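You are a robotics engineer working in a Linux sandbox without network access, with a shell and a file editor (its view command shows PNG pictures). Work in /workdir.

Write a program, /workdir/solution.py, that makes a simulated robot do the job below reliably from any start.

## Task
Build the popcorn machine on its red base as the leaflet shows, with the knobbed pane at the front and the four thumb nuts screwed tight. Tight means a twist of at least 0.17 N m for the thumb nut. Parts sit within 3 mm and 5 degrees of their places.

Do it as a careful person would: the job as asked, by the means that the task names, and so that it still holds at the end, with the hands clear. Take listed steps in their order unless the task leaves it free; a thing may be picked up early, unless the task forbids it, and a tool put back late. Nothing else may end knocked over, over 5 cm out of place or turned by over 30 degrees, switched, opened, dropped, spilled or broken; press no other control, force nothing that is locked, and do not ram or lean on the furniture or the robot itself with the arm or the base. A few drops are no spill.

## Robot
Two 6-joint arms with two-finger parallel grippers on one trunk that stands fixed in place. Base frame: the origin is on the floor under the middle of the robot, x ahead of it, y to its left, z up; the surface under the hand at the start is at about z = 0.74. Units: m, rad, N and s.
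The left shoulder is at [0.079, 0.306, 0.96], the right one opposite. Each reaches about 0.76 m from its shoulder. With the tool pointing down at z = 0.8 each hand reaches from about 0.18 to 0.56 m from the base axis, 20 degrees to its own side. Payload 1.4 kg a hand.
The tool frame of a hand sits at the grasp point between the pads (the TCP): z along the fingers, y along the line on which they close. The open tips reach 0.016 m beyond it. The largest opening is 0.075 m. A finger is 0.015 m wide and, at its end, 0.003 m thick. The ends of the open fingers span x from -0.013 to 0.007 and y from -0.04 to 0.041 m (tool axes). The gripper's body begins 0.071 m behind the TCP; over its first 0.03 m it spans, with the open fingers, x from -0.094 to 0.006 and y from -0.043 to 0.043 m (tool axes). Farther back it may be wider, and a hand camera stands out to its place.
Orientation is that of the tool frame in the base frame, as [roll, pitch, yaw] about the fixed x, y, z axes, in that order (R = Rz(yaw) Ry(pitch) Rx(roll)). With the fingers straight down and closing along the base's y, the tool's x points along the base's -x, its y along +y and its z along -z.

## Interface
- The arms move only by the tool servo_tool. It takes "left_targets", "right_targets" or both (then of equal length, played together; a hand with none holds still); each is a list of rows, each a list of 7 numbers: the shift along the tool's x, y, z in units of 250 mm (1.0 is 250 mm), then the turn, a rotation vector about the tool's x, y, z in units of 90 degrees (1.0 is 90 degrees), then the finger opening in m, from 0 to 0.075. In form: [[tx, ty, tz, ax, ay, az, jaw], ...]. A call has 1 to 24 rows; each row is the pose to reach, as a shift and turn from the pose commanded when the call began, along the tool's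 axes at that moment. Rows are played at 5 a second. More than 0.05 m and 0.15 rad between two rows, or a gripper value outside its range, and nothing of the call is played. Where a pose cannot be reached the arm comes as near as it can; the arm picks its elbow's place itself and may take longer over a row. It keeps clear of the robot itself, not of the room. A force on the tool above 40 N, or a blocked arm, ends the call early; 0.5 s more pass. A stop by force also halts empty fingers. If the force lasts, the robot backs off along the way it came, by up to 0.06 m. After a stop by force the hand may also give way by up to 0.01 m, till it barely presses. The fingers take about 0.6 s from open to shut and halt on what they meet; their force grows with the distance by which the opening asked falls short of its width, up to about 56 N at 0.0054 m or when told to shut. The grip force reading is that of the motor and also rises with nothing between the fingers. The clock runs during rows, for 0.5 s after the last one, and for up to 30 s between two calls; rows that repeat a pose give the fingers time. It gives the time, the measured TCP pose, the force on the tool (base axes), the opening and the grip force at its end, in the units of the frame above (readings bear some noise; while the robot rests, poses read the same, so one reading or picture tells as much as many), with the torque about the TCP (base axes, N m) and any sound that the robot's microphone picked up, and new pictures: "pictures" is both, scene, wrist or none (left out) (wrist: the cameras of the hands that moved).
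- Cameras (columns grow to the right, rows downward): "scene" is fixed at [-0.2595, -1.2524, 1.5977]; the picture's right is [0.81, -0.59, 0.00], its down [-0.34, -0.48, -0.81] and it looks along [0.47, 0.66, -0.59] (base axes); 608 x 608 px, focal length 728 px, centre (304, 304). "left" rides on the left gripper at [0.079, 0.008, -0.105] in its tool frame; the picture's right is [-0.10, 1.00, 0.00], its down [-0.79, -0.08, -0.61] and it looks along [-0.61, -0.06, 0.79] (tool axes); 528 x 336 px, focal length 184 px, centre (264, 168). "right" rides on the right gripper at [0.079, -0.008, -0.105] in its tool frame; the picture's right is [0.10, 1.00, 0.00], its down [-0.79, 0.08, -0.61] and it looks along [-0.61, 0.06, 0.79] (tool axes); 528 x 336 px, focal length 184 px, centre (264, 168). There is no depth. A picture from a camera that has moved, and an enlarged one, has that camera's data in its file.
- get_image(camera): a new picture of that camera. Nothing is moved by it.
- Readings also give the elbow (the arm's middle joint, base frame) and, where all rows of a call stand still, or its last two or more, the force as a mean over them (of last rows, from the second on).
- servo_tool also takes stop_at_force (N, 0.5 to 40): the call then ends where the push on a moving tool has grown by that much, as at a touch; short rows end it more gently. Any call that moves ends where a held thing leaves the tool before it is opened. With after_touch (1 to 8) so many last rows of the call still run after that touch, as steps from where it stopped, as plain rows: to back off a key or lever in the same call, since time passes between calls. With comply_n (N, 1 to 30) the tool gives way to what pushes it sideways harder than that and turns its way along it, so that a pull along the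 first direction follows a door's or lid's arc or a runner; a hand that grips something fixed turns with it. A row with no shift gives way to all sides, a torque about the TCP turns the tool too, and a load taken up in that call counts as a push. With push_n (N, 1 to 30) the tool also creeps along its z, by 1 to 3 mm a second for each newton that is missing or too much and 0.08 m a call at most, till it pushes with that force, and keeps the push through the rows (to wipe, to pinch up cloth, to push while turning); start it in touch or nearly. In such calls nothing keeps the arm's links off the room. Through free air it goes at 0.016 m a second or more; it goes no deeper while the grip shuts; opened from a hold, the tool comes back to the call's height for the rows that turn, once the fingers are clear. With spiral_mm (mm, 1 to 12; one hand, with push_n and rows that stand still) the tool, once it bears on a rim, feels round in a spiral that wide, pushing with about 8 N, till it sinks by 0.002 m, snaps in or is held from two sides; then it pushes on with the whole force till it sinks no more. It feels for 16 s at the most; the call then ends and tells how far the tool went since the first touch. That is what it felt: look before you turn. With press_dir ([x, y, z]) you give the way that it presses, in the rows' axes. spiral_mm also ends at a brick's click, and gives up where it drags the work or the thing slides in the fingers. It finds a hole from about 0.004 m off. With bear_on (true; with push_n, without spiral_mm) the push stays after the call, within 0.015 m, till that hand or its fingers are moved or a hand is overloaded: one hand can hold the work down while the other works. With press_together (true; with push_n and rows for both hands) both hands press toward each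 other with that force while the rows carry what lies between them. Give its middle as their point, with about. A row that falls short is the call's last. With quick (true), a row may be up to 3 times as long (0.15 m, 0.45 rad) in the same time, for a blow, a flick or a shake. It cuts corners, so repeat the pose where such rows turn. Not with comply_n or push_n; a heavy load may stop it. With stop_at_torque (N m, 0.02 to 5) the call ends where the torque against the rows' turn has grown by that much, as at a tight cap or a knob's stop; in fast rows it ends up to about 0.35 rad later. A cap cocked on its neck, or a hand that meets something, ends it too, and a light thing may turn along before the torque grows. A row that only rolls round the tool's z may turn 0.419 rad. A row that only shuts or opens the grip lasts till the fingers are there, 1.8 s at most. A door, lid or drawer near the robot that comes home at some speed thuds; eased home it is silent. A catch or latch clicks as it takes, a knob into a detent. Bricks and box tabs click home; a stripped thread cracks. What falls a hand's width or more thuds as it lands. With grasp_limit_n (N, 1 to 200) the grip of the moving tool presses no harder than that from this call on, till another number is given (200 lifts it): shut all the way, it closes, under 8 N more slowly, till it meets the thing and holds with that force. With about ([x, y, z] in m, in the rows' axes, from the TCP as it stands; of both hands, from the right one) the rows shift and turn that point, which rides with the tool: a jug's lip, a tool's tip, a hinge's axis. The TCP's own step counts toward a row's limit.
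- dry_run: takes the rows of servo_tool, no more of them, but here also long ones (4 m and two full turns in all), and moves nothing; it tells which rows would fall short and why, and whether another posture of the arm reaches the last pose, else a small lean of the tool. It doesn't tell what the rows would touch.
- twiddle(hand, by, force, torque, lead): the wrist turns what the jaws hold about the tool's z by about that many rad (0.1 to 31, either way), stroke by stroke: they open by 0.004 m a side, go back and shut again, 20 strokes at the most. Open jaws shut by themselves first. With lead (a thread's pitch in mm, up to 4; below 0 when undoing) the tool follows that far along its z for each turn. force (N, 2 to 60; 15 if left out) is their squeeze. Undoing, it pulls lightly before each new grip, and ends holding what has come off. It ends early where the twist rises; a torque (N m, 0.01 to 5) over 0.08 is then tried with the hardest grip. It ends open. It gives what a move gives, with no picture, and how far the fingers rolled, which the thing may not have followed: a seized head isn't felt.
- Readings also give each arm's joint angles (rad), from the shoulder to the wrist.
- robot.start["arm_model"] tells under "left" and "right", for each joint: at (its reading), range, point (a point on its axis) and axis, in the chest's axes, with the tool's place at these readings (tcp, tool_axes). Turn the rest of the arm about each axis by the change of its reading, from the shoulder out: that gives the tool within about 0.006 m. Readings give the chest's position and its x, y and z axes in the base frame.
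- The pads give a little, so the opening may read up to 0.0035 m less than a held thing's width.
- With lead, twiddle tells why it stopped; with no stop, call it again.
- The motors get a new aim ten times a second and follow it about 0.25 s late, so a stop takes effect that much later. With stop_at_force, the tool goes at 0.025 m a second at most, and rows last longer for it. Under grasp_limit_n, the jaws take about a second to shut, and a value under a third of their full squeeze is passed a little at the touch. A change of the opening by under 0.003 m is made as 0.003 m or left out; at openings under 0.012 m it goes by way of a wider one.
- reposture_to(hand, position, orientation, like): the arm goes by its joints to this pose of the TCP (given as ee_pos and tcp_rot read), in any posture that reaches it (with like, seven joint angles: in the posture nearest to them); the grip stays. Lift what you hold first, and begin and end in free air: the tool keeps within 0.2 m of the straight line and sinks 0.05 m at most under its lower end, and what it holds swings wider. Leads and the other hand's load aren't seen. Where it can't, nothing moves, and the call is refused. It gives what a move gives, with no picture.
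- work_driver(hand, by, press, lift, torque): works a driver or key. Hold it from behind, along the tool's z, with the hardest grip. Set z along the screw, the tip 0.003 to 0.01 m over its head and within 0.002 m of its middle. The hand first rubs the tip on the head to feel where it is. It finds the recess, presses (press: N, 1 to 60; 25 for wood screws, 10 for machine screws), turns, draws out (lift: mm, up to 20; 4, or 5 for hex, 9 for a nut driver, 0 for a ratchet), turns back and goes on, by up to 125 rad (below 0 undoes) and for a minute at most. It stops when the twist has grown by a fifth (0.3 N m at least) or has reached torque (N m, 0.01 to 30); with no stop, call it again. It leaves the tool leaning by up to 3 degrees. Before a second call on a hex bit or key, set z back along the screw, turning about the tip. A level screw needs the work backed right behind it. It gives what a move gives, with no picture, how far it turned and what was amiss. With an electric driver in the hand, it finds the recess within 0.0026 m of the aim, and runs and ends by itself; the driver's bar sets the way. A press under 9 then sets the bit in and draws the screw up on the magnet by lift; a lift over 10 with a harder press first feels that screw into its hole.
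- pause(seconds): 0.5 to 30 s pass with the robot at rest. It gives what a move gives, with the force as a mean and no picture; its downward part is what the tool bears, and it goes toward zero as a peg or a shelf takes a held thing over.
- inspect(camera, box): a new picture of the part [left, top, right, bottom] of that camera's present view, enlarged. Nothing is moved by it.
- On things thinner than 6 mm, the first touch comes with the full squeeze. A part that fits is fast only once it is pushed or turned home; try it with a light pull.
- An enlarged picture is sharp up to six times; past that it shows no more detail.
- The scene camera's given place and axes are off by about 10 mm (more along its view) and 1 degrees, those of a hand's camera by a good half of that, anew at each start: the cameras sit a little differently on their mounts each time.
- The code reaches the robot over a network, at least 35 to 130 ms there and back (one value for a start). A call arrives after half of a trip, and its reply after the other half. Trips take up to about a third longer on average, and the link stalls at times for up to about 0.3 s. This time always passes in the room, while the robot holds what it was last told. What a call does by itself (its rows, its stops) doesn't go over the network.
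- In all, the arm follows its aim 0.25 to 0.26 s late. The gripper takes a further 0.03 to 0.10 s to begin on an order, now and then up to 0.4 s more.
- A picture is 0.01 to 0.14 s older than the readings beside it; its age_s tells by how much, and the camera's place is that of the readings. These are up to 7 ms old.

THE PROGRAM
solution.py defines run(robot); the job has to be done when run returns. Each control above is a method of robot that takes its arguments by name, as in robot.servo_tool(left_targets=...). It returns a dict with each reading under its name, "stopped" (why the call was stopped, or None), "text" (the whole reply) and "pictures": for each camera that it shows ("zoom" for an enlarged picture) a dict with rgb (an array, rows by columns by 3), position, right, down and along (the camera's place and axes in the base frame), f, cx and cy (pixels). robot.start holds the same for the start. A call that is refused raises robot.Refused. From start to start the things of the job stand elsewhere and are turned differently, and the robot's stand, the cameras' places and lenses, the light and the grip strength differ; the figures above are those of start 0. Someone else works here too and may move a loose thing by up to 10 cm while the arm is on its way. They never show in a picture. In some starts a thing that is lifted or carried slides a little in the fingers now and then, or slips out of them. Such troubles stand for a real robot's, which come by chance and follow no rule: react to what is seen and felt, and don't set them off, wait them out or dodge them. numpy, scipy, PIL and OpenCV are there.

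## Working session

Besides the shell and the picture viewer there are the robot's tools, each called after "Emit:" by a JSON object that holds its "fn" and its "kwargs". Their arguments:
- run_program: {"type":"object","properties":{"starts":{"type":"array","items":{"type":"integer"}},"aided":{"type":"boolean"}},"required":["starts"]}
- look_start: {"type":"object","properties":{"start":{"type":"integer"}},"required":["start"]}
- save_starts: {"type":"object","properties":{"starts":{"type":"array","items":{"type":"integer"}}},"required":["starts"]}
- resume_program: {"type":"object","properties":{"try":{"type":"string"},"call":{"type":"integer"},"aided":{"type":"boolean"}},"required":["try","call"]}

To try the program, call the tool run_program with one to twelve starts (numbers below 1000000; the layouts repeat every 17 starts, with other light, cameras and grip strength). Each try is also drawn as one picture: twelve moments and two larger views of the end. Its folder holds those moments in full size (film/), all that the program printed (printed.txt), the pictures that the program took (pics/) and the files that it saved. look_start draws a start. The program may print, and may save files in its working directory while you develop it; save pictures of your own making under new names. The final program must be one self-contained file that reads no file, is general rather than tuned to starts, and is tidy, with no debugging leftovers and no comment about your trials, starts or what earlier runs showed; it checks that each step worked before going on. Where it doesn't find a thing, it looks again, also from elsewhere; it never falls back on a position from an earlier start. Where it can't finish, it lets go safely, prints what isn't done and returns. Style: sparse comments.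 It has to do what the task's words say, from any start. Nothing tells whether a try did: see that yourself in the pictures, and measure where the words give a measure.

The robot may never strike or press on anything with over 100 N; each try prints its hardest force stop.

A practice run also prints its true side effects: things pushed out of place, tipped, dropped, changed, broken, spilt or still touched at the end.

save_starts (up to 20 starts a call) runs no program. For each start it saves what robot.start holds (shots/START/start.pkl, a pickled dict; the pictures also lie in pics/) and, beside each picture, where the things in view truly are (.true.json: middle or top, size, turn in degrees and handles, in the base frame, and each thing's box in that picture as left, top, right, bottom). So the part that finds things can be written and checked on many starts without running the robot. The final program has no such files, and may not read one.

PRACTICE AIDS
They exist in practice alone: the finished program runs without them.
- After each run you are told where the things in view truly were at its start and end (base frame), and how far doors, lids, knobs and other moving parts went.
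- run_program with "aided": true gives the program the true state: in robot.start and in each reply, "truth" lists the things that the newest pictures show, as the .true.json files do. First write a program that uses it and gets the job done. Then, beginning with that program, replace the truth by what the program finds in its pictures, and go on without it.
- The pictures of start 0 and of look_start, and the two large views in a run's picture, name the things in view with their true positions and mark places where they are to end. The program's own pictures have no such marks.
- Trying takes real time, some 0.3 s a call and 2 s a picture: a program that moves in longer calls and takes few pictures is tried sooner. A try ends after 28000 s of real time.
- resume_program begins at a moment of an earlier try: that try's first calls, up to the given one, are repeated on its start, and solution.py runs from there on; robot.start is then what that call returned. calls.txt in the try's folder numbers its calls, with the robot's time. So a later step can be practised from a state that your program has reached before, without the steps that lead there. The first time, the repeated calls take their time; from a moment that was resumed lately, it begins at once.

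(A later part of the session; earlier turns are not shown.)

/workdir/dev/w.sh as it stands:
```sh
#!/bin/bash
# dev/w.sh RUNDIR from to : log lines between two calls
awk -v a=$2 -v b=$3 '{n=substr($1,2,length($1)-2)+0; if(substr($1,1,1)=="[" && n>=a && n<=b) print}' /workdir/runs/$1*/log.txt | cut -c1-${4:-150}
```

```bash
cd /workdir && cat src/80_job.py src/50_world.py
```

```text
# ---------------------------------------------------------------- the job

ATTEMPTS = 8


class Job(Screwing):
    def seat(self, goal, depth):
        """Fit the held part at its goal, which lies this far below where it first meets its seat."""
        thing, rim = self.right.held, up(depth) @ goal
        self.approach(rim, depth)
        for attempt in range(4):
            if thing.name == 'post':
                started = self.tuck(rim, attempt)
            elif thing.kind.passable:
                started = self.slot(rim, thing.shape.hull[:, 0].max(), min(0.008, depth / 3), (-1) ** attempt)
            else:
                over = up(-0.004) @ self.hover(up(0.004) @ rim)
                started = not self.mates or self.settle(over, 0.003)
            if started and self.sink(pose(self.lean(goal[:3, 3]) * (thing.name != 'roof')) @ goal, 1 if thing.kind.level > 0.06 else 4):
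                return
            self.bear(between(self.where(), up(0.008) @ rim, 4 + int(depth / 0.01)))
        raise Trouble('the %s did not go in' % thing.name)

    def misfit(self, thing, goal):
        """How far a part on the base is from its goal; under 1 will do."""
        middle = thing.shape.hull[:, 2].max() / 2 * Z
        shift = (apply(thing.local, middle) - apply(goal, middle) - self.lean(apply(goal, middle))) @ goal[:3, :3]
        askew = wrap(yaw_of(inv(goal) @ thing.local), thing.shape.period) if thing.shape.period and thing.name != 'stirrer' else 0
        play = (7, 4.5) if thing.kind.passable else {'lid': 2.7, 'nut': 7}.get(thing.name, 4.5)
        return max(norm(shift[:2] / play) / MM, shift[2] / (0.003 if self.mates or thing.name == 'post' else 0.002), -shift[2] / 0.005,
                   norm(thing.local[:2, 2]) / 0.09, abs(askew) / (0.2 if thing.name == 'post' else 0.07))

    def sits(self, thing, goal):
        """Whether a part has come to rest at its goal; before saying no, both cameras look again from new places."""
        for again in (False, True):
            for arm in (self.right, self.left) * again:
                self.rest(self.left)
                self.view(arm, thing, thing.points()[::6], 0.2)
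            try:
                self.sight(thing)
            except Lost:
                if again:
                    raise
                continue
            log('PLACED', thing.name, diff(thing.local, goal) * 1000, round(self.misfit(thing, goal), 2))
            if self.misfit(thing, goal) < 1:
                return True
        return False

    def install(self, thing, goal, depth):
        if thing.name == 'nut':
            if thing.carrier is not self.base or not thing.turns or norm(diff(thing.local, goal)[:2]) > 0.008:
                self.fetch(thing, turned(up(0.005) @ goal, 0), depth, self.stroke_costs(goal))
                self.start_nut(goal, depth)
            self.tighten(thing, goal)
        elif thing.carrier is not self.base or self.misfit(thing, goal) > 1:
            goal = self.fetch(thing, turned(goal, thing.shape.period), depth)
            self.seat(goal, depth)
            self.let_go(self.right, self.base)
        if thing.turns < RUN_DOWN and not self.sits(thing, goal):
            raise Trouble('the %s does not sit right' % thing.name)
        thing.fitted, thing.goal = True, goal
        thing.local = pose((thing.local - goal)[:3, 3] * (1, 1, 0) * (thing.name in ('roof', 'nut'))) @ goal
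        self.rest(self.left)

    def back_off(self):
        for arm in sorted((self.left, self.right), key=lambda arm: bool(arm.held)):
            for _ in range(6 if arm.held else 2):
                if self.clearance(arm, arm.q, arm.gap, load=arm.held and (arm.held, arm.held.local))[0] > 0.012:
                    break
                arm.line(up(0.03) @ arm.pose() if arm.held else arm.pose() @ up(-0.03))

    def search(self, thing):
        """Look for a thing where it was, then round about there, then all over the table."""
        place, pictures = thing.pose()[:3, 3], []
        if thing.carrier is None:
            place = np.r_[place[:2], self.table]
        arms = sorted((self.left, self.right), key=lambda arm: norm(place - shoulder(arm.side)))
        for arm in arms:
            self.rest(arm)
        for arm in arms:
            try:
                self.view(arm, thing, around(place + 0.05 * Z, 0.03), 0.28)
            except Trouble:
                continue
            pictures.append(arm.close_up(around(place, 0.13)))
            shot('lost_%d' % Spy.n, pictures[-1])
            shown = self.look(arm, thing, 2 * NUDGED)
            self.rest(arm)
            if shown:
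                return
        for shift in (None, 0, 0.15):
            for arm in arms * (shift is not None):
                pictures += self.sweep(arm, shift)
                self.rest(arm)
            if Survey(self, pictures).locate(thing):
                return
        raise Trouble('the %s was not found again' % thing.name)

    def refind(self, thing):
        if isinstance(thing.carrier, Arm):
            self.travel(thing.carrier, thing.carrier.joints(up(0.02) @ thing.carrier.pose())[0])
            return
        if thing.dropped:
            below = upright((*thing.pose()[:2, 3], self.table + thing.kind.floor), yaw_of(thing.pose()))
            thing.local, thing.dropped = thing.home if norm((below - thing.home)[:2, 3]) < 0.02 else below, False
        self.search(thing)
        if thing.carrier is None and thing.name in ('nut', 'cup'):
            arm = min((self.left, self.right), key=lambda arm: norm(thing.pose()[:3, 3] - shoulder(arm.side)))
            self.view(arm, thing, thing.points(), 0.16)
            picture = arm.close_up(thing.points(0.025))
            shot('posture_%d' % Spy.n, picture)
            Survey(self, [picture]).locate(thing)

    def persist(self, action, *arguments):
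        """Carry a step through, getting clear and looking again whenever it fails."""
        lost = None
        for attempt in range(ATTEMPTS):
            self.doubt = min(0.2 * attempt, 0.8)
            try:
                if attempt:
                    self.back_off()
                if lost:
                    self.refind(lost)
                    lost = None
                return action(*arguments)
            except (Trouble, ValueError, self.right.robot.Refused) as trouble:
                log('TROUBLE', trouble, where_from(self))
                lost, last = getattr(trouble, 'thing', lost), trouble
        raise Trouble(last)

    def steps(self):
        """The leaflet's steps: part, its place on the base (mm), its turn, and how deep it goes in (mm)."""
        for name, z, depth in (('pan', -4, 58.5), ('heater', -0.8, 55), ('pot', 20.5, 34), ('stirrer', 24.6, 30), ('lid', 64.5, 4)):
            if min(self.take_costs(arm, self.named(name)[0]).min() for arm in (self.left, self.right)) == np.inf:
                self.persist(self.bring_base)
            yield name, (0, 0, z), 0, depth
        self.persist(self.bring_base)
        self.persist(self.keep_in_reach, self.named('roof')[0], up(0.13), 0.017)
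        sockets = sorted(SOCKETS, key=lambda at: -norm(apply(self.base.pose(), np.r_[at, 0] * MM) - shoulder(-1)))
        yield from (('post', (*at, -27), 0, 27) for at in sockets)
        yield from (('narrow pane', (way * sockets[0][0], 0, 0), PI / 2, 130) for way in (1, -1))
        yield from (('wide pane', (0, 65, 0), 0, 130), ('knobbed pane', (0, -65, 0), 0, 130), ('roof', (0, 0, 130), 0, 17))
        yield from (('nut', (*at, 138), 0, 9) for at in sockets)
        yield from (('cup', (0, 36, 119.7), 0, 18.3), ('sign', (0, -10, 143), 0, 15))

    def step(self, name, at, yaw, depth):
        thing = min((thing for thing in self.named(name) if not thing.fitted),
                    key=lambda thing: (name == 'nut' and min(self.take_costs(self.right, thing).min(), self.take_costs(self.left, thing).min() + 1),
                                       thing.pose()[0, 3]))
        goal = upright(np.array(at) * MM, yaw)
        self.mates = [mate for mate in self.things if mate.fitted and mate.name in WOBBLE
                      and mate.distance(apply(self.base.pose() @ goal, thing.shape.hull)).min() < 0.011]
        if name == 'nut':
            self.mates = [*self.named('roof'), Thing('stud', stud_shape(), goal, self.base)]
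        self.persist(self.install, thing, goal, depth * MM)

    def put_back(self, arm):
        """Set a held thing down where it was taken, or failing that on whatever is below it."""
        if arm.held and self.doubt < 0.3:
            self.rest(self.other(arm))
            self.set_down(arm, arm.held.home)
        elif arm.held:
            arm.line(up(self.table - arm.held.points()[:, 2].min()) @ arm.pose(), 0.005, stop_at_force=8)
            self.let_go(arm)

    def withdraw(self):
        """Put down whatever is still held and take both hands away."""
        for action in (self.put_back, self.rest):
            for arm in (self.left, self.right):
                try:
                    self.persist(action, arm)
                except Trouble as trouble:
                    print('While withdrawing:', trouble)


def run(robot):
    job = Job(robot)
    try:
        job.learn()
        for step in job.steps():
            job.step(*step)
    except Trouble as trouble:
        print('Stopped:', trouble)
    job.withdraw()
    left = [thing.name for thing in job.things if thing.kind and not thing.fitted and thing.name != 'base']
    print('Not done: ' + (', '.join(left) or 'everything') if left or not job.named('nut') else 'The popcorn machine is built.')
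# ---------------------------------------------------------------- things and free paths

class Thing:
    """A part, whose pose is kept relative to what carries it: the table, a hand or the base."""

    def __init__(self, name, shape, T, carrier=None):
        self.name, self.shape, self.carrier, self.local = name, shape, carrier, T
        self.kind, self.grip, self.goal, self.home = None, None, T, T
        self.fitted = self.dropped = False
        self.turns = 0.0

    def pose(self):
        return self.local if self.carrier is None else self.carrier.pose() @ self.local

    def put(self, T, carrier=None):
        self.carrier, self.local = carrier, T if carrier is None else inv(carrier.pose()) @ T

    def lies(self):
        return (self.home if isinstance(self.carrier, Arm) else self.pose())[2, 2] < 0.6

    def foot(self):
        return self.shape.hull[self.shape.hull[:, 2] < 0.006]

    def points(self, margin=0.0):
        return (apply(self.pose(), self.shape.hull)[:, None] + np.r_[np.eye(3), -np.eye(3)] * margin).reshape(-1, 3)

    def distance(self, points, T=None, within=0.1):
        local = apply(inv(self.pose() if T is None else T), points.reshape(-1, 3))
        hull = self.shape.hull
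        out = norm(np.maximum(np.maximum(hull.min(0) - local, local - hull.max(0)), 0), axis=1)
        near = out < within
        out[near] = np.maximum(self.shape.distance(local[near]), np.where(out[near] > 0, out[near], -1))
        return out.reshape(points.shape[:-1])


BODY = [Thing('crossbar', Shape().block(310, 860, 760, 852), np.eye(4)), Thing('mast', Shape().drum(70, 852, 70, 1600, (-40, 0)), np.eye(4))]
BODY += [Thing('shoulder', Shape().drum(110, 852, 110, 1010, (60, 300 * side)), np.eye(4)) for side in (-1, 1)]


class World:
    def __init__(self, robot):
        self.left, self.right = Arm(robot, 'left'), Arm(robot, 'right')
        self.table, self.things, self.mates, self.doubt = 0.74, [], [], 0.0
        self.random = np.random.default_rng(0)

    def other(self, arm):
        return self.left if arm is self.right else self.right

    def clearance(self, arm, q, jaw, skip=(), load=None, partner=True, extra=()):
        """Least distance from the arm, and from a load (thing, pose in the tool), to everything else."""
        q = np.atleast_2d(q)
        centres, radii = arm.balls(q, jaw)
        own = np.arange(len(radii)) >= len(radii) - len(ARM_BALLS)
        if load:
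            points = apply(arm.pose(q) @ load[1], load[0].shape.hull)
            centres = np.concatenate([centres, points], 1)
            radii, own = np.r_[radii, np.zeros(points.shape[1])], np.r_[own, np.zeros(points.shape[1], bool)]
            skip = (*skip, load[0])
        least = (centres[..., 2] - radii).min(1) - self.table
        for part in BODY:
            least = np.minimum(least, (part.distance(centres[:, ~own]) - (radii + 0.012 * (radii != CAMERA * MM))[~own]).min(1))
        for thing in (*self.things, *extra):
            if thing not in skip:
                least = np.minimum(least, (thing.distance(centres) - radii).min(1))
        return np.minimum(least, self.apart(arm, centres, radii + 0.018 * own, self.other(arm).q) - 0.005) if partner else least

    def apart(self, arm, centres, radii, q):
        """How far sets of spheres are from the other arm at these joint angles."""
        other, least = self.other(arm), np.full(len(centres), 0.15)
        theirs, sizes = other.balls(q, other.gap)
        sizes[-len(ARM_BALLS):] += 0.018
        near = norm(centres[:, ::4, None] - theirs[::4], axis=-1).min((1, 2)) < 0.3
        least[near] = (norm(centres[near, :, None] - theirs, axis=-1) - radii[:, None] - sizes).min((1, 2), initial=1)
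        return least

    def route(self, arm, goal, margin=0.025):
        """Joint waypoints to the goal through free air, by growing a tree from either end."""
        load, jaw, draw = arm.held and (arm.held, arm.held.local), max(arm.gap, arm.jaw), self.random
        ends = np.array([arm.q, goal])
        at_ends = self.clearance(arm, ends, jaw, load=load)

        def span(a, b):
            return norm((a - b) * (0.45, 0.4, 0.35, 0.22, 0.18, 0.13), axis=-1)

        def advance(a, b):
            """The share of the way from a to b that is free."""
            shares = np.linspace(0, 1, 3 + int(span(a, b) / 0.012))
            for stride in (4, 1):
                q = a + shares[::stride, None] * (b - a)
                need = np.minimum(margin, (at_ends - 0.002 + 6 * margin * span(q[:, None], ends)).min(1))
                blocked = np.flatnonzero(self.clearance(arm, q, jaw, load=load) < need)
                shares = shares[:max(blocked[0] * stride - 1, 1)] if len(blocked) else shares
            return shares[-1]

        def grow(tree, target):
            path = min(tree, key=lambda path: span(path[-1], target))
            share = advance(path[-1], target)
            if share == 1 or share * span(path[-1], target) > 0.02:
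                tree.append(path + [path[-1] + share * (target - path[-1])])
            return share == 1

        trees = [[arm.q]], [[goal]]
        if advance(*ends) == 1:
            return [goal]
        for k in range(160):
            mine, scatter = trees[k % 2], min(0.1 + k / 120, 0.6)
            if k % 4 < 2:
                lift, back = ((0, 0.05), (0.06, 0), (0.04, 0.04), (0.12, 0), (0, 0.1), (0.12, 0.05))[k // 4 % 6]
                T = arm.pose(mine[draw.integers(len(mine))][-1])
                target = arm.joints(pose(lift * Z) @ T @ pose(-back * Z))[0]
            else:
                target = arm.q + draw.random() * (goal - arm.q) + scatter * draw.normal((0, -1, 0, -1, 0, 0))
            grow(mine, target.clip(np.maximum(LOW + 0.06, (-9, -9, 0.5, -9, -9, -9)), HIGH - 0.06))
            if grow(trees[1 - k % 2], mine[-1][-1]):
                rest, path = trees[0][-1] + trees[1][-1][-2::-1], []
                while len(rest) > 1:
                    rest = next((rest[j:] for j in range(len(rest) - 1, 1, -1) if advance(rest[0], rest[j]) == 1), rest[1:])
                    path.append(rest[0])
                return path
        if margin > 0.008:
            return self.route(arm, goal, margin / 2)
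        raise Trouble('no free way for the %s arm' % arm.name)

    def travel(self, arm, goal):
        if not arm.glide(self.route(arm, goal), 0.7 if arm.held else 1.0):
            raise Trouble('the %s arm was stopped on its way' % arm.name)

    def screens(self, arm, *things):
        """What may hide these things from the arm's camera, apart from its own hand."""
        out = [(other.shape, other.pose(), 0.001) for other in self.things if other not in things and len(other.shape.lines)]
        return out + [(hand_solids(self.other(arm).gap), self.other(arm).pose(), 0.003)]

    def views(self, shape, pictures, *things):
        return [(shape, picture, hand_screen(picture, 0.0015) + self.screens(picture.arm, *things)) for picture in pictures]
```

```bash
cd /workdir && dev/w.sh 034_start28 790 915 200
```

```text
[791]    fit 0791_308 base/r 0.73 1.00 [-0.2  0.4 -0.4  0.1  0.  -0. ]
[791]    fit 0791_309 post/r 0.00 0.50 [ -0.6   1.3   1.6 -10.1  -8.    1.7]
[791]    fit 0791_310 post/r 0.69 0.24 [ 0.   0.1  0.5  2.7  8.3 -0.2]
[793]    fit 0793_311 base/l 0.63 0.52 [ 3.4 -6.1  2.7  1.7 -5.1  2.6]
[793]    fit 0793_312 post/l 0.59 0.84 [ 0.1 -0.3 -0.3 -0.5  5.9  0.6]
[793]    fit 0793_313 post/l 0.60 0.68 [  0.6  -0.7   0.4   2.  -12.9   5. ]
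[793]    fit 0793_314 narrow pane/l 0.55 0.79 [ 0.6 -0.5  0.9 -1.4 -0.4  4.6]
[793]    sight [ 0.2  0.4  0.3 -0.8  0.7  0.1] [ 0.5 -0.1  0.5  1.3 -1.3  1.4] [ 3.5 -4.2  3.6 -0.7 -3.3  0.5]
[793]    leans [array([-0.4, -0.5]), array([-1.2, -1.2])]
[793] hover [ 0.   1.8 -1.6 -3.5  0.9 -6.6]
[796]    fit 0796_315 base/r 0.66 1.00 [-0.4 -0.1 -0.2  0.   0.  -0.1]
[796]    fit 0796_316 post/r 0.00 0.50 [ 1.   0.5 -2.3  0.1 -0.6 20.7]
[796]    fit 0796_317 post/r 0.67 0.31 [ 0.1 -0.  -0.   1.7 -0.6 -1.2]
[798]    fit 0798_318 base/l 0.59 0.51 [ 4.4 -4.1  3.9  1.   0.7  0.9]
[798]    fit 0798_319 post/l 0.58 0.87 [-0.  -0.2 -0.2 -0.7 -2.2  1.3]
[798]    fit 0798_320 post/l 0.60 0.73 [ 0.1  0.2  0.3 -0.3 -1.3  1.6]
[798]    fit 0798_321 narrow pane/l 0.57 0.79 [-0.1  0.3 -1.  -1.8 -0.1  4.1]
[798]    sight [-0.1 -0.4 -0.5  0.7 -1.3  0.3] [-0.2 -0.1 -0.5 -1.   1.1  0. ] [ 4.1 -3.9  4.1 -0.9 -1.2  1.6]
[798]    leans [array([-0.4, -0.6]), array([-0.9, -1.3])]
[798] hover [-1.2  0.2  3.   6.8  1.6 -0.1]
[798]   second [-1.2  0.2  3. ] [-1.9 -1.3 -5.8] [-0. -1.  0.] [-1.  0. -0.]
[799]   catch 0.0 -0.8 [ 0.8 -0.  -8.3] [ 0.5 -0.2 -0.8]
[800]   sunk 0 [ -0.1  -5.5  86.1 -16.   -9.9   8.8]
[801]   sunk 0 [  0.8  -4.4  54.  -11.   -0.4   4. ]
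[802]   sunk 0 [ -1.3  -3.8  18.7 -17.4  -5.1   3.2]
[803]   sunk 0 [-0.6 -0.3  1.6  1.8  2.   4.1]
[804]   sunk 1 [-1.3 -1.   1.9  2.6  1.9  3.5]
[808]    fit 0808_322 base/r 0.92 0.50 [ 0.1  0.9  0.1 -0.7  0.6  0.7]
[808]    fit 0808_323 post/r 0.65 0.62 [-0.1  0.   0.1 -0.4  3.1 -1.9]
[808]    fit 0808_324 post/r 0.45 0.34 [ 0.  -0.  -0.  -0.1  0.1 -0.6]
[810]    fit 0810_325 base/l 0.45 0.49 [ 4.6 -3.5  3.3 -0.7 -0.3  1. ]
[810]    fit 0810_326 post/l 0.56 0.90 [-0.3 -0.7 -0.5 -1.1 -3.1  1.5]
[810]    fit 0810_327 post/l 0.53 0.60 [ 0.2  0.4  0.3  0.9 -0.5  0.6]
[810]    fit 0810_328 narrow pane/l 0.67 0.70 [  1.5  -1.3   1.   -2.2  23.2 -18.6]
[810]    sight [ 0.1  0.9  0.5 -1.6  0.8  1.1] [ 0.1 -0.3  0.4 -7.2 10.1 -1.6] [ 4.5 -4.   3.1 -1.1 -2.4  2.8]
[810]    leans [array([-0.7, -0.7]), array([-0.7, -1.3])]
[810] PLACED narrow pane [-0.7 -0.2  1.6  1.6 -8.9  0.8] 0.54
[812] CHECKPOINT 10 time 1268
[813] TRUTH 10 [('pan', [-0.0, -0.0, 6.0], 0), ('heater', [-0.0, -0.0, 10.0], 0), ('pot', [1.0, 1.0, 45.0], 0), ('stirrer', [8.0, 1.0, 42.0], 0), ('lid', [-0.0, 2.0, 78.0], 0), ('post', [-80.0, 65.0, 
[813] STEP 11 ('wide pane',) wall 1965 cpu 226 sim 1268
[813] direct wide pane inf
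[813] pass 4.36 [(94, array([330. ,  70. , 904.4]), array([-62.,   0., 119.]), array([ 0.9,  0. , -0.5]), array([64.,  0., 95.]), array([-1. ,  0. , -0.3])), (28, array([330. , -20. , 904.4]), array([
[813] view right 0.22 0.79 0.17 0.0
[815]    fit 0815_329 wide pane/r 0.43 0.49 [ 1.9 -0.3  0.3  1.   2.7 -2.9]
[821] gap wide pane 2.2
[823]   HELD [ 0.1 -0.7 33.1 73.7 -4.4 39.5] [ -0.1 -33.2 -35.   80.  -18.8   9.6] [ -21.1  -69.4  -68.1   72.9 -110.7   56.6] 1
[824] CHECKPOINT trouble_0824 time 1292
[824] TROUBLE the right arm is held back persist>install>fetch>pick>pick>reach:792
[828] direct wide pane inf
[828] pass 2.91 [(94, array([330. ,  70. , 904.4]), array([-62.,   0., 119.]), array([ 0.9,  0. , -0.5]), array([64.,  0., 95.]), array([-1. ,  0. , -0.3])), (28, array([330. , -20. , 904.4]), array([
[829]   ! servo_tool {'stopped': 'stopped in row 5 (right hand): the force on the tool passed its limit at 40 N (the readings are from after the stop); the commanded pose is now the measured one'}
[830] CHECKPOINT trouble_0830 time 1300
[830] TROUBLE the right arm was stopped on its way persist>install>fetch>hand_over>travel:928
[835]   ! servo_tool {'stopped': 'stopped in row 4 (right hand): the arm was blocked; the commanded pose is now the measured one'}
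[837]   ! servo_tool {'stopped': 'stopped in row 4 (right hand): the force on the tool passed its limit at 40 N (the readings are from after the stop); the commanded pose is now the measured one'}
[839]   ! servo_tool {'stopped': 'stopped in row 4 (right hand): the force on the tool passed its limit at 40 N (the readings are from after the stop); the commanded pose is now the measured one'}
[839] direct wide pane inf
[839] pass 3.06 [(98, array([330. , -20. , 904.4]), array([-64.,   0.,  70.]), array([ 0.9,  0. , -0.5]), array([64.,  0., 95.]), array([-1. ,  0. , -0.3])), (41, array([330. , -20. , 904.4]), array([
[841]   ! servo_tool {'stopped': 'stopped in row 5 (right hand): the force on the tool passed its limit at 40 N (the readings are from after the stop); the commanded pose is now the measured one'}
[842] CHECKPOINT trouble_0842 time 1315
[842] TROUBLE the right arm was stopped on its way persist>install>fetch>hand_over>travel:928
[846]   ! servo_tool {'stopped': 'stopped in row 4 (right hand): the arm was blocked; the commanded pose is now the measured one'}
[848]   ! servo_tool {'stopped': 'stopped in row 4 (right hand): the force on the tool passed its limit at 40 N (the readings are from after the stop); the commanded pose is now the measured one'}
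[850]   ! servo_tool {'stopped': 'stopped in row 4 (right hand): the force on the tool passed its limit at 40 N (the readings are from after the stop); the commanded pose is now the measured one'}
[852]   ! servo_tool {'stopped': 'stopped in row 3 (right hand): the force on the tool passed its limit at 40 N (the readings are from after the stop); the commanded pose is now the measured one'}
[852] direct wide pane inf
[852] pass 3.2 [(98, array([330. , -20. , 904.4]), array([-64.,   0.,  70.]), array([ 0.9,  0. , -0.5]), array([64.,  0., 95.]), array([-1. ,  0. , -0.3])), (41, array([330. , -20. , 904.4]), array([-
[854]   ! servo_tool {'stopped': 'stopped in row 5 (right hand): the force on the tool passed its limit at 40 N (the readings are from after the stop); the commanded pose is now the measured one'}
[855] CHECKPOINT trouble_0855 time 1330
[855] TROUBLE the right arm was stopped on its way persist>install>fetch>hand_over>travel:928
[859]   ! servo_tool {'stopped': 'stopped in row 4 (right hand): the force on the tool passed its limit at 40 N (the readings are from after the stop); the commanded pose is now the measured one'}
[861]   ! servo_tool {'stopped': 'stopped in row 4 (right hand): the force on the tool passed its limit at 40 N (the readings are from after the stop); the commanded pose is now the measured one'}
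[863]   ! servo_tool {'stopped': 'stopped in row 4 (right hand): the force on the tool passed its limit at 40 N (the readings are from after the stop); the commanded pose is now the measured one'}
[865]   ! servo_tool {'stopped': 'stopped in row 4 (right hand): the force on the tool passed its limit at 40 N (the readings are from after the stop); the commanded pose is now the measured one'}
[865] direct wide pane inf
[865] pass 3.34 [(98, array([330. , -20. , 904.4]), array([-64.,   0.,  70.]), array([ 0.9,  0. , -0.5]), array([64.,  0., 95.]), array([-1. ,  0. , -0.3])), (41, array([330. , -20. , 904.4]), array([
[867]   ! servo_tool {'stopped': 'stopped in row 5 (right hand): the force on the tool passed its limit at 40 N (the readings are from after the stop); the commanded pose is now the measured one'}
[868] CHECKPOINT trouble_0868 time 1345
[868] TROUBLE the right arm was stopped on its way persist>install>fetch>hand_over>travel:928
[872]   ! servo_tool {'stopped': 'stopped in row 4 (right hand): the force on the tool passed its limit at 40 N (the readings are from after the stop); the commanded pose is now the measured one'}
[874]   ! servo_tool {'stopped': 'stopped in row 4 (right hand): the force on the tool passed its limit at 40 N (the readings are from after the stop); the commanded pose is now the measured one'}
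[876]   ! servo_tool {'stopped': 'stopped in row 3 (right hand): the force on the tool passed its limit at 40 N (the readings are from after the stop); the commanded pose is now the measured one'}
[878]   ! servo_tool {'stopped': 'stopped in row 4 (right hand): the force on the tool passed its limit at 40 N (the readings are from after the stop); the commanded pose is now the measured one'}
[878] direct wide pane inf
[878] pass 3.34 [(98, array([330. , -20. , 904.4]), array([-64.,   0.,  70.]), array([ 0.9,  0. , -0.5]), array([64.,  0., 95.]), array([-1. ,  0. , -0.3])), (41, array([330. , -20. , 904.4]), array([
[880]   ! servo_tool {'stopped': 'stopped in row 5 (right hand): the force on the tool passed its limit at 40 N (the readings are from after the stop); the commanded pose is now the measured one'}
[881] CHECKPOINT trouble_0881 time 1360
[881] TROUBLE the right arm was stopped on its way persist>install>fetch>hand_over>travel:928
[887]   ! servo_tool {'stopped': 'stopped in row 3 (right hand): the force on the tool passed its limit at 40 N (the readings are from after the stop); the commanded pose is now the measured one'}
[889]   ! servo_tool {'stopped': 'stopped in row 4 (right hand): the force on the tool passed its limit at 40 N (the readings are from after the stop); the commanded pose is now the measured one'}
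[889] direct wide pane inf
[889] pass 3.34 [(98, array([330. , -20. , 904.4]), array([-64.,   0.,  70.]), array([ 0.9,  0. , -0.5]), array([64.,  0., 95.]), array([-1. ,  0. , -0.3])), (41, array([330. , -20. , 904.4]), array([
[891]   ! servo_tool {'stopped': 'stopped in row 5 (right hand): the force on the tool passed its limit at 40 N (the readings are from after the stop); the commanded pose is now the measured one'}
[892] CHECKPOINT trouble_0892 time 1374
[892] TROUBLE the right arm was stopped on its way persist>install>fetch>hand_over>travel:928
[897]   ! servo_tool {'stopped': 'stopped in row 4 (right hand): the arm was blocked; the commanded pose is now the measured one'}
[899]   ! servo_tool {'stopped': 'stopped in row 4 (right hand): the force on the tool passed its limit at 40 N (the readings are from after the stop); the commanded pose is now the measured one'}
[901]   ! servo_tool {'stopped': 'stopped in row 4 (right hand): the force on the tool passed its limit at 40 N (the readings are from after the stop); the commanded pose is now the measured one'}
[901] direct wide pane inf
[901] pass 3.34 [(98, array([330. , -20. , 904.4]), array([-64.,   0.,  70.]), array([ 0.9,  0. , -0.5]), array([64.,  0., 95.]), array([-1. ,  0. , -0.3])), (41, array([330. , -20. , 904.4]), array([
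[903]   ! servo_tool {'stopped': 'stopped in row 5 (right hand): the force on the tool passed its limit at 40 N (the readings are from after the stop); the commanded pose is now the measured one'}
[904] CHECKPOINT trouble_0904 time 1388
[904] TROUBLE the right arm was stopped on its way persist>install>fetch>hand_over>travel:928
[904] GAVE UP 11 the right arm was stopped on its way
[909]   HELD [ -1.4   6.8   7.3   7.1 -19.   17.5] [ 10.  -13.6  10.3 -79.5 -33.5  28.6] [ 25.8 -26.3  -2.2 -76.4 -45.9  27.1] 2
[910] CHECKPOINT trouble_0910 time 1394
[910] TROUBLE the right arm is held back persist>put_back>set_down>reach:792
```

```bash
cd /workdir && ls runs/034_start28/ | grep -v "^cp_\|pics" | tr '\n' ' '; ls runs/034_start28/film; grep -n "TRUTH 1[01]" runs/034_start28/log.txt | cut -c1-1200; cat src/64_kinds.py
```

```text
after_0.jpg after_1.jpg after_10.jpg after_11.jpg after_12.jpg after_13.jpg after_14.jpg after_15.jpg after_16.jpg after_17.jpg after_18.jpg after_19.jpg after_2.jpg after_3.jpg after_4.jpg after_5.jpg after_6.jpg after_7.jpg after_8.jpg after_9.jpg calls.txt film film.png fits log.txt printed.txt sends.pkl solution.py trouble_0647.jpg trouble_0823.jpg trouble_0829.jpg trouble_0841.jpg trouble_0854.jpg trouble_0867.jpg trouble_0880.jpg trouble_0891.jpg trouble_0903.jpg trouble_0909.jpg 00_0s.png
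01_107s.png
02_307s.png
03_642s.png
04_927s.png
05_1292s.png
06_1414s.png
07_1669s.png
08_1972s.png
09_2398s.png
10_2887s.png
11_3064s.png
687:[813] TRUTH 10 [('pan', [-0.0, -0.0, 6.0], 0), ('heater', [-0.0, -0.0, 10.0], 0), ('pot', [1.0, 1.0, 45.0], 0), ('stirrer', [8.0, 1.0, 42.0], 0), ('lid', [-0.0, 2.0, 78.0], 0), ('post', [-80.0, 65.0, 59.0], 0), ('post', [80.0, 66.0, 59.0], 0), ('post', [-79.0, -66.0, 59.0], 0), ('post', [81.0, -64.0, 59.0], 0), ('narrow pane', [80.0, 2.0, 64.0], 0), ('narrow pane', [-79.0, 0.0, 64.0], 0)]
757:[922] TRUTH 11 [('pan', [-0.0, -0.0, 6.0], 0), ('heater', [-0.0, -0.0, 10.0], 0), ('pot', [1.0, 1.0, 45.0], 0), ('stirrer', [8.0, 1.0, 42.0], 0), ('lid', [-0.0, 2.0, 78.0], 0), ('post', [-80.0, 65.0, 59.0], 0), ('post', [80.0, 66.0, 59.0], 0), ('post', [-79.0, -66.0, 59.0], 0), ('post', [81.0, -64.0, 59.0], 0), ('narrow pane', [80.0, 2.0, 64.0], 0), ('narrow pane', [-79.0, 0.0, 64.0], 0)]
# ---------------------------------------------------------------- the parts and where to grip them

def degrees(first, last, step):
    return np.radians(np.arange(first, last + 1e-6, step))


def round_grips(z, tilts):
    heading, tilt = grid(degrees(0, 345, 15), tilts)
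    return tool(z * MM * Z, heading, tilt), 0.3 * abs(tilt - 0.15)


def flat_grips(points, tilts, headings=(0, PI)):
    index, heading, tilt = grid(range(len(points)), headings, tilts)
    points = np.array(points, float)[index.astype(int)]
    return tool(points[:, :3] * MM, heading, tilt), points[:, 3] + 0.3 * abs(tilt - 0.1)


def wall_grips(radius, z, angles, tilts, cost=0.0):
    poses, costs = flat_grips([(0, radius, z, cost)], tilts)
    return (upright((0, 0, 0), angles)[:, None] @ poses).reshape(-1, 4, 4), np.tile(costs, len(angles))


def joined(*families):
    return tuple(np.concatenate(column) for column in zip(*families))


def toppled(shape, tilt):
    """The pose of a shape that has tipped by this angle and rests over the origin."""
    hull = shape.hull @ turn(0, tilt).T
    return pose(-np.r_[(hull.min(0) + hull.max(0))[:2] / 2, hull[:, 2].min()], turn(0, tilt))


class Kind:
    """A shape, its level that shows best from above, grips with their costs and the width they close on, and how it may fall."""

    def __init__(self, shape, level, width, grips, floor=0.0, squeeze=200, falls=()):
        self.shape, self.level, self.width, self.floor = shape, level * MM, width * MM, floor * MM
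        self.falls = [toppled(shape, np.radians(tilt)) for tilt in falls]
        self.grips, self.costs = grips
        self.opening, self.least = min(self.width + 0.018, OPEN), max(self.width - 0.0065, 0.0008)
        self.squeeze, self.passable = squeeze, level > 60 and width < 5


def plate_grips(a, z, lower):
    """Grips on the top edge of an upright plate, and on its sides at these heights."""
    top = [(x, 0, z, abs(x) / 250) for x in np.linspace(12 - a / 2, a / 2 - 12, 7)]
    sides = [flat_grips([(x, 0, low, 0.4) for low in lower], degrees(45, 105, 15), [heading])
             for x, heading in ((10 - a / 2, 0), (a / 2 - 10, PI))]
    return joined(flat_grips(top, degrees(-30, 70, 10)), *sides)


def pane_kind(a, knob=False):
    return Kind(pane_shape(a, knob), 129, 3, plate_grips(a, 119, (70, 95, 115)))


def socket_grips():
    walls = [([(i * 94.1, j * 65, -8, 0) for i, j in CORNERS], (-PI / 2, PI / 2)), ([(i * 80, j * 79.1, -8, 0) for i, j in CORNERS], (0, PI))]
    poses, costs = joined(*(flat_grips(points, degrees(14, 34, 10), headings) for points, headings in walls))
    return poses @ pose((-0.0005, 0, -0.016)), costs


def post_grips():
    """Grips across a standing post, and shallow ones for a post that lies on the table."""
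    headings = degrees(0, 270, 90)
    shallow, costs = flat_grips([(0, 0, z, 1.5) for z in (60, 80, 100, 120, 140)], degrees(40, 100, 10), headings)
    return joined(flat_grips([(0, 0, z, abs(z - 130) / 500) for z in (70, 100, 130, 150)], degrees(-30, 100, 10), headings),
                  (shallow @ pose(-0.0095 * Z), costs))


TILTS = degrees(-20, 50, 10)
KINDS = {
    'base': Kind(base_shape(), 50, 7.8, socket_grips(), floor=50),
    'pan': Kind(pan_shape(), 20, 3, joined(wall_grips(47.5, 22, np.array([0, PI]), TILTS),
                                           wall_grips(62.5, 22, np.array([1, 3]) * PI / 2, TILTS, 0.2))),
    'heater': Kind(heater_shape(), 22, 51, round_grips(20, TILTS)),
    'pot': Kind(pot_shape(), 48, 4, wall_grips(42.5, 48, degrees(0, 345, 15), TILTS)),
    'stirrer': Kind(stirrer_shape(), 8, 18, round_grips(29, TILTS)),
    'lid': Kind(lid_shape(), 7, 21, round_grips(31, TILTS)),
    'post': Kind(post_shape(), 157, 20, post_grips(), falls=[90]),
    'narrow pane': pane_kind(118),
    'wide pane': pane_kind(148),
    'knobbed pane': pane_kind(148, True),
    'roof': Kind(roof_shape(), 8, 16, flat_grips([(x, -10, 27, abs(x) / 100) for x in (-20, 0, 20)], TILTS)),
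    'nut': Kind(nut_shape(), 14, 24.6, round_grips(19.5, TILTS), falls=[90, 180]),
    'cup': Kind(cup_shape(), 42, 40, round_grips(44, TILTS), squeeze=12, falls=[67, 107]),
    'sign': Kind(sign_shape(), 62, 4, plate_grips(110, 56, [48])),
}
RACKS = (
    ('pane rack', pane_rack(), 0.134, [('sign', (0, 0, 13)), ('knobbed pane', (0, 50, 5)), ('narrow pane', (0, 100, 5)),
                                       ('narrow pane', (0, 150, 5)), ('wide pane', (0, 200, 5))]),
    ('post rack', post_rack(), 0.163, [('post', (0, y, 6)) for y in (-90, -30, 30, 90)]),
)
```

View /workdir/runs/034_start28/trouble_0823.jpg

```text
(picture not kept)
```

```bash
cd /workdir && sed -n 815,832p runs/034_start28/calls.txt | cut -c1-200; grep -n "def pane_rack" -A12 src/20_shapes.py; cat dev/w_mix.py | head -40; grep -n "sends\|SENDS" dev/harness.py
```

```text
815 1275.6 s inspect
816 1281.2 s servo_tool
817 1282.4 s servo_tool
818 1284.2 s servo_tool
819 1285.7 s servo_tool
820 1286.9 s servo_tool
821 1288.8 s servo_tool
822 1290.4 s servo_tool
823 1292.0 s servo_tool
824 1292.0 s get_image
825 1293.6 s servo_tool
826 1295.1 s servo_tool
827 1296.6 s servo_tool
828 1297.9 s servo_tool
829 1300.3 s servo_tool
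830 1300.4 s get_image
831 1301.3 s reposture_to
832 1302.6 s servo_tool
212:def pane_rack(a=165, b=232, h=27, y=97):
213-    return Shape(2 * PI).box(a, b, 0, h, (0, y))
214-
215-
216-def post_rack(a=44, b=230, h=26, y=0):
217-    return Shape(PI).box(a, b, 0, h, (0, y))
218-
219-
220-def finger_edges(jaw, t0=1.1, t1=1.9, t2=3.46, t3=4.98, t4=5.74, t5=12, t6=19, x0=-6.7, x1=-18.65, x2=-29.3, x3=-45.3, g2=0.7, g3=1.75, xt=5.5):
221-    shape = Shape()
222-    for way in (-1, 1):
223-        outer = [(xt, 0, 16), (xt, t0, 16), (7, t1, 13.5), (7, t2, 3), (7, t3, -5), (7, t4, -12), (7, t5, -28), (7, t6, -45)]
224-        inner = [(x0, 0, 16), (x1, 0, 3), (x2, g2, -8), (x3, g3, -25)]

START=int(os.getcwd().split('start')[-1])
def check(job,robot,tag):
    try:
        tr=scene(robot,'after_%s'%tag)
        b=[t for t in tr if 'machine base' in t['name']]
        if not b: return
        B=upright(np.array(b[0]['centre']),np.radians(b[0]['yaw']))
        log('TRUTH',tag,[(TN.get(t['name'],t['name']),(apply(inv(B),np.array(t['centre']))*1000+(0,-3,2)).round().tolist(),t.get('tilt')) for t in tr if t is not b[0] and norm(np.array(t['centre'][:2])-B[:2,3])<.13 and t['centre'][2]>.79])
    except Exception: log(traceback.format_exc())
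def clock(robot): return 'wall %.0f cpu %.0f sim %.0f'%(time.time()-T0,time.process_time(),robot.last['time'])
SETS={};DROP={};NOW=[0];_pick=Job.pick
def pick(s,arm,thing,*a):
    _pick(s,arm,thing,*a)
    if DROP.pop((START,NOW[0]),0):
        log('TEST DROP');arm.line(up(.03)@arm.pose());arm.grip(.05);arm.line(up(.12)@arm.pose());thing.local=inv(arm.pose())@up(-.12)@thing.pose();arm.grip(0,6)
Job.pick=pick
TIPS={}
def tip(job,name,times):
    import textwrap
    src=open(__file__ if '__file__' in globals() else '/workdir/solution.py').read();i=src.index('    def turn_over');src=src[i:src.index('    def plan_relay',i)]
    ns=dict(globals());exec(textwrap.dedent(src).replace('np.arccos(ends[:, 2, 2])','np.arccos(-ends[:, 2, 2])'),ns)
    th=min((t for t in job.named(name) if not t.fitted),key=lambda t:norm(t.pose()[:3,3]-(.35,-.1,.74)))
    for _ in range(times):
        try: log('TEST TIP');job.doubt=0;ns['turn_over'](job,th);job.refind(th);log('TEST TIPPED',th.pose()[2,2].round(2));scene(job.left.robot,'tipped_%d'%Spy.n)
        except Trouble as t: log('TEST TIP failed',t);job.withdraw()
def body(job,robot):
    log('START',time.strftime('%X'))
    if not job.things: job.learn();save(job,'learn')
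    order=MODES.get(START,range(20))
    for k,step in enumerate(job.steps()):
        if k==5: save(job,'drag')
        if k>max(order): break
        if k not in order: continue
        NOW[0]=k;log('STEP',k,step[:1],clock(robot));globals().update(SETS.get((START,k),{}))
        if (START,k) in TIPS: tip(job,*TIPS[START,k])
        try: job.step(*step)
        except Trouble as t:
            log('GAVE UP',k,t);job.withdraw()
            if step[0] in('post','roof'): break
69:_rec=open('sends.pkl','wb');_send=Arm.send
```

```bash
cd /workdir && cat dev/harness.py; cat dev/fake.py | head -50
```

```text
# ================================================================ development harness (not part of the program)
import pickle,os,time,sys,traceback
np.set_printoptions(precision=1,suppress=True,linewidth=220)
_log=open('log.txt','w',buffering=1)
def log(*a): print('[%d]'%Spy.n,*a,file=_log)
T0=time.time()
class Spy:
    n=0
    def __init__(s,r): s.r=r;s.start=r.start;s.Refused=r.Refused;s.last=r.start
    def __getattr__(s,name):
        def call(**kw):
            Spy.n+=1
            if time.time()-T0>LIMIT*60: raise TimeoutError('wall limit')
            try: out=getattr(s.r,name)(**kw)
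            except s.Refused as e: log('REFUSED',name,e);raise
            odd={k:v for k,v in out.items() if v is not None and not k.startswith(('left_','right_','chest')) and 'joints allow' not in k and 'it has an f' not in k+str(v) and k not in('text','time','pictures','truth') and k not in('camera','stops so far','taken') and not k.startswith('stopped in')}
            if odd: log('  !',name,str(odd)[:300])
            if 'right_ee_pos' in out: s.last=out
            return out
        return call
os.makedirs('fits',exist_ok=True);FITS=dict(on=True,k=0)
def seen(views,T,prior,score):
    import types;thing=types.SimpleNamespace(name=next((n for n,k in KINDS.items() if k.shape is views[0][0]),'frame')+'/'+views[0][1].arm.name[0])
    FITS['k']+=1;name='%04d_%d'%(Spy.n,FITS['k']);ims=[]
    log('   fit',name,thing.name,'%.2f'%score,'%.2f'%colour_match(views[0],T),diff(T,prior)*1000)
    if not FITS['on']: return
    for shape,p,screens in views:
        im=p.rgb.copy()
        for u,v in edge_points(shape,T,p,screens,6)[1]: cv2.circle(im,(int(u*16),int(v*16)),9,(0,255,255),-1,cv2.LINE_AA,4)
        ims.append(im[::-1,::-1,::-1])
    cv2.imwrite('fits/%s.jpg'%name,np.hstack(ims))
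    pickle.dump((thing.name,T,prior,score,[(p.rgb,p.f,p.centre,p.T,p.tool,p.jaw,p.arm.grey,[(s.solids,s.opaque,T,g) for s,T,g in sc]) for _,p,sc in views]),open('fits/%s.pkl'%name,'wb'))
def save(job,tag):
    def ref(c): return None if c is None else ('arm',c.name) if isinstance(c,Arm) else ('thing',job.things.index(c))
    things=[dict({k:v for k,v in vars(t).items() if k not in('shape','kind','carrier')},carrier=ref(t.carrier),shape=None if t.kind else vars(t.shape)) for t in job.things]
    arms={a.name:dict({k:v for k,v in vars(a).items() if k not in('robot','held')},held=ref(a.held)) for a in(job.left,job.right)}
    rest={k:v for k,v in vars(job).items() if k not in('things','left','right','body','base','robot','mates')}
    pickle.dump((Spy.n,things,arms,rest,job.left.robot.start),open('cp_%s.pkl'%tag,'wb'));log('CHECKPOINT',tag,'time %.0f'%job.left.robot.last['time'])
def restore(cls,robot,path):
    n,things,arms,rest,start=pickle.load(open(path,'rb'));Spy.n=n;robot.start=start;job=cls(robot);vars(job).update(rest)
    for d in things:
        t=Thing(d['name'],None,None);vars(t).update(d);job.things.append(t)
        if d['shape'] is None: t.kind=KINDS[t.name];t.shape=t.kind.shape
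        else: t.kind=None;t.shape=Shape();vars(t.shape).update(d['shape'])
    def deref(c): return c and(getattr(job,c[1]) if c[0]=='arm' else job.things[c[1]])
    for t in job.things: t.carrier=deref(t.carrier)
    for k,d in arms.items(): a=getattr(job,k);vars(a).update(d);a.held=deref(a.held)
    job.base=job.named('base')[0];return job
TN={'popcorn machine base':'base','steel pan':'pan','heater ring':'heater','popping pot':'pot','brass stirrer':'stirrer','popping pot lid':'lid','corner post':'post','serving pane':'knobbed pane','machine roof':'roof','popcorn sign':'sign','kernel cup':'cup','thumb nut':'nut'}
def truth(robot,cameras=('scene',),raw=False):
    out=[]
    for c in cameras: out+=robot.get_image(camera=c).get('truth') or []
    if raw: log(out)
    return out
def shot(name,*pics): cv2.imwrite(name+'.png',np.hstack([p.rgb[::-1,::-1,::-1] for p in pics]))
def guarded(path,body):
    def run(robot):
        robot=Spy(robot);job=restore(Job,robot,'/workdir/runs/'+path) if path else Job(robot)
        try: body(job,robot)
        except Exception: log(traceback.format_exc())
    return run
def scene(robot,name):
    r=robot.get_image(camera='scene');cv2.imwrite('%s.jpg'%name,r['pictures']['scene']['rgb'][...,::-1]);return r.get('truth') or []
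def where_from(job):
    tb=traceback.extract_tb(sys.exc_info()[2]);scene(job.left.robot,'trouble_%04d'%Spy.n);save(job,'trouble_%04d'%Spy.n)
    return '>'.join(f.name for f in tb)+':%d'%tb[-1].lineno
_rec=open('sends.pkl','wb');_send=Arm.send
def send(s,aims,jaw=None,**o):
    a0,q0=s.aim,s.q
    try: return _send(s,aims,jaw,**o)
    finally:
        f=sys._getframe(1);pickle.dump((Spy.n,s.side,[x.f_code.co_name for x in(f,f.f_back,f.f_back.f_back)],a0,q0,np.float32(aims),s.q,s.sag,s.held and s.held.name,s.in_step),_rec);_rec.flush()
Arm.send=send
exec(open('/workdir/dev/load.py').read())
import time,types
def log(*a): pass
def fakejob(path='/workdir/runs/013_start7/cp_learn.pkl',cls=None):
    n,things,arms,rest,start=pickle.load(open(path,'rb'));robot=types.SimpleNamespace(start=start);job=(cls or Job)(robot);vars(job).update(rest)
    for d in things:
        t=Thing(d['name'],None,None);vars(t).update(d);job.things.append(t)
        if d['shape'] is None: t.kind=KINDS[t.name];t.shape=t.kind.shape
        else: t.kind=None;t.shape=Shape();vars(t.shape).update(d['shape'])
    def deref(c): return c and(getattr(job,c[1]) if c[0]=='arm' else job.things[c[1]])
    for t in job.things: t.carrier=deref(t.carrier)
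    for k,d in arms.items(): a=getattr(job,k);vars(a).update(d);a.held=deref(a.held)
    job.base=job.named('base')[0];return job
from lay import layout
NAMES={'popcorn machine base':'base','steel pan':'pan','heater ring':'heater','popping pot':'pot','brass stirrer':'stirrer','popping pot lid':'lid','corner post':'post','serving pane':'knobbed pane','machine roof':'roof','popcorn sign':'sign','kernel cup':'cup'}
def fakeworld(k):
    job=fakejob();job.things=[];job.table=.74
    for a in(job.left,job.right): a.offset=a.offset*0;a.shift=np.zeros(3)
    for t in layout(k):
        n=NAMES.get(t['name'],t['name']);c=t['centre'];yaw=np.radians(t['yaw'])
        if n=='sign':
            R=upright((c[0],c[1],.74),yaw)
            for (name,rack,_,slots),T in zip(RACKS,(R,upright((c[0]+.1,c[1]+.155,.74),yaw))):
                job.things.append(Thing(name,rack,T))
                for kind,at in slots: job.add(kind,T@pose(np.array(at)*MM))
            job.table_edge=c[0]-.138
        elif n in KINDS and 'pane' not in n and n!='post': job.add(n,upright((c[0],c[1],.74+KINDS[n].floor+.002*(n=='roof')),yaw))
    job.base=job.named('base')[0];return job
def loadfit(run,k):
    f=sorted(glob.glob('/workdir/runs/%s*/fits/*_%s.pkl'%(run,k)))[0];d=pickle.load(open(f,'rb'));name,T,prior,score,pics=d[:5];views=[]
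    shape=KINDS[name[:-2]].shape if name[:-2] in KINDS else KINDS['base'].shape
    for rgb,fo,c,PT,tl,jaw,grey,sc in pics:
        p=Picture.__new__(Picture);p.rgb,p.f,p.centre,p.T,p.tool,p.jaw=rgb,fo,c,PT,tl,jaw;p.size=np.array(rgb.shape[1::-1]);p.smooth=cv2.GaussianBlur(rgb.astype(np.float32),(0,0),.7);p.arm=types.SimpleNamespace(grey=grey)
        scr=[]
        for so,op,ST,g in sc:
            s=Shape();s.solids,s.opaque=so,op;scr.append((s,ST,g))
        views.append((shape,p,scr))
    return name,T,prior,score,views
```

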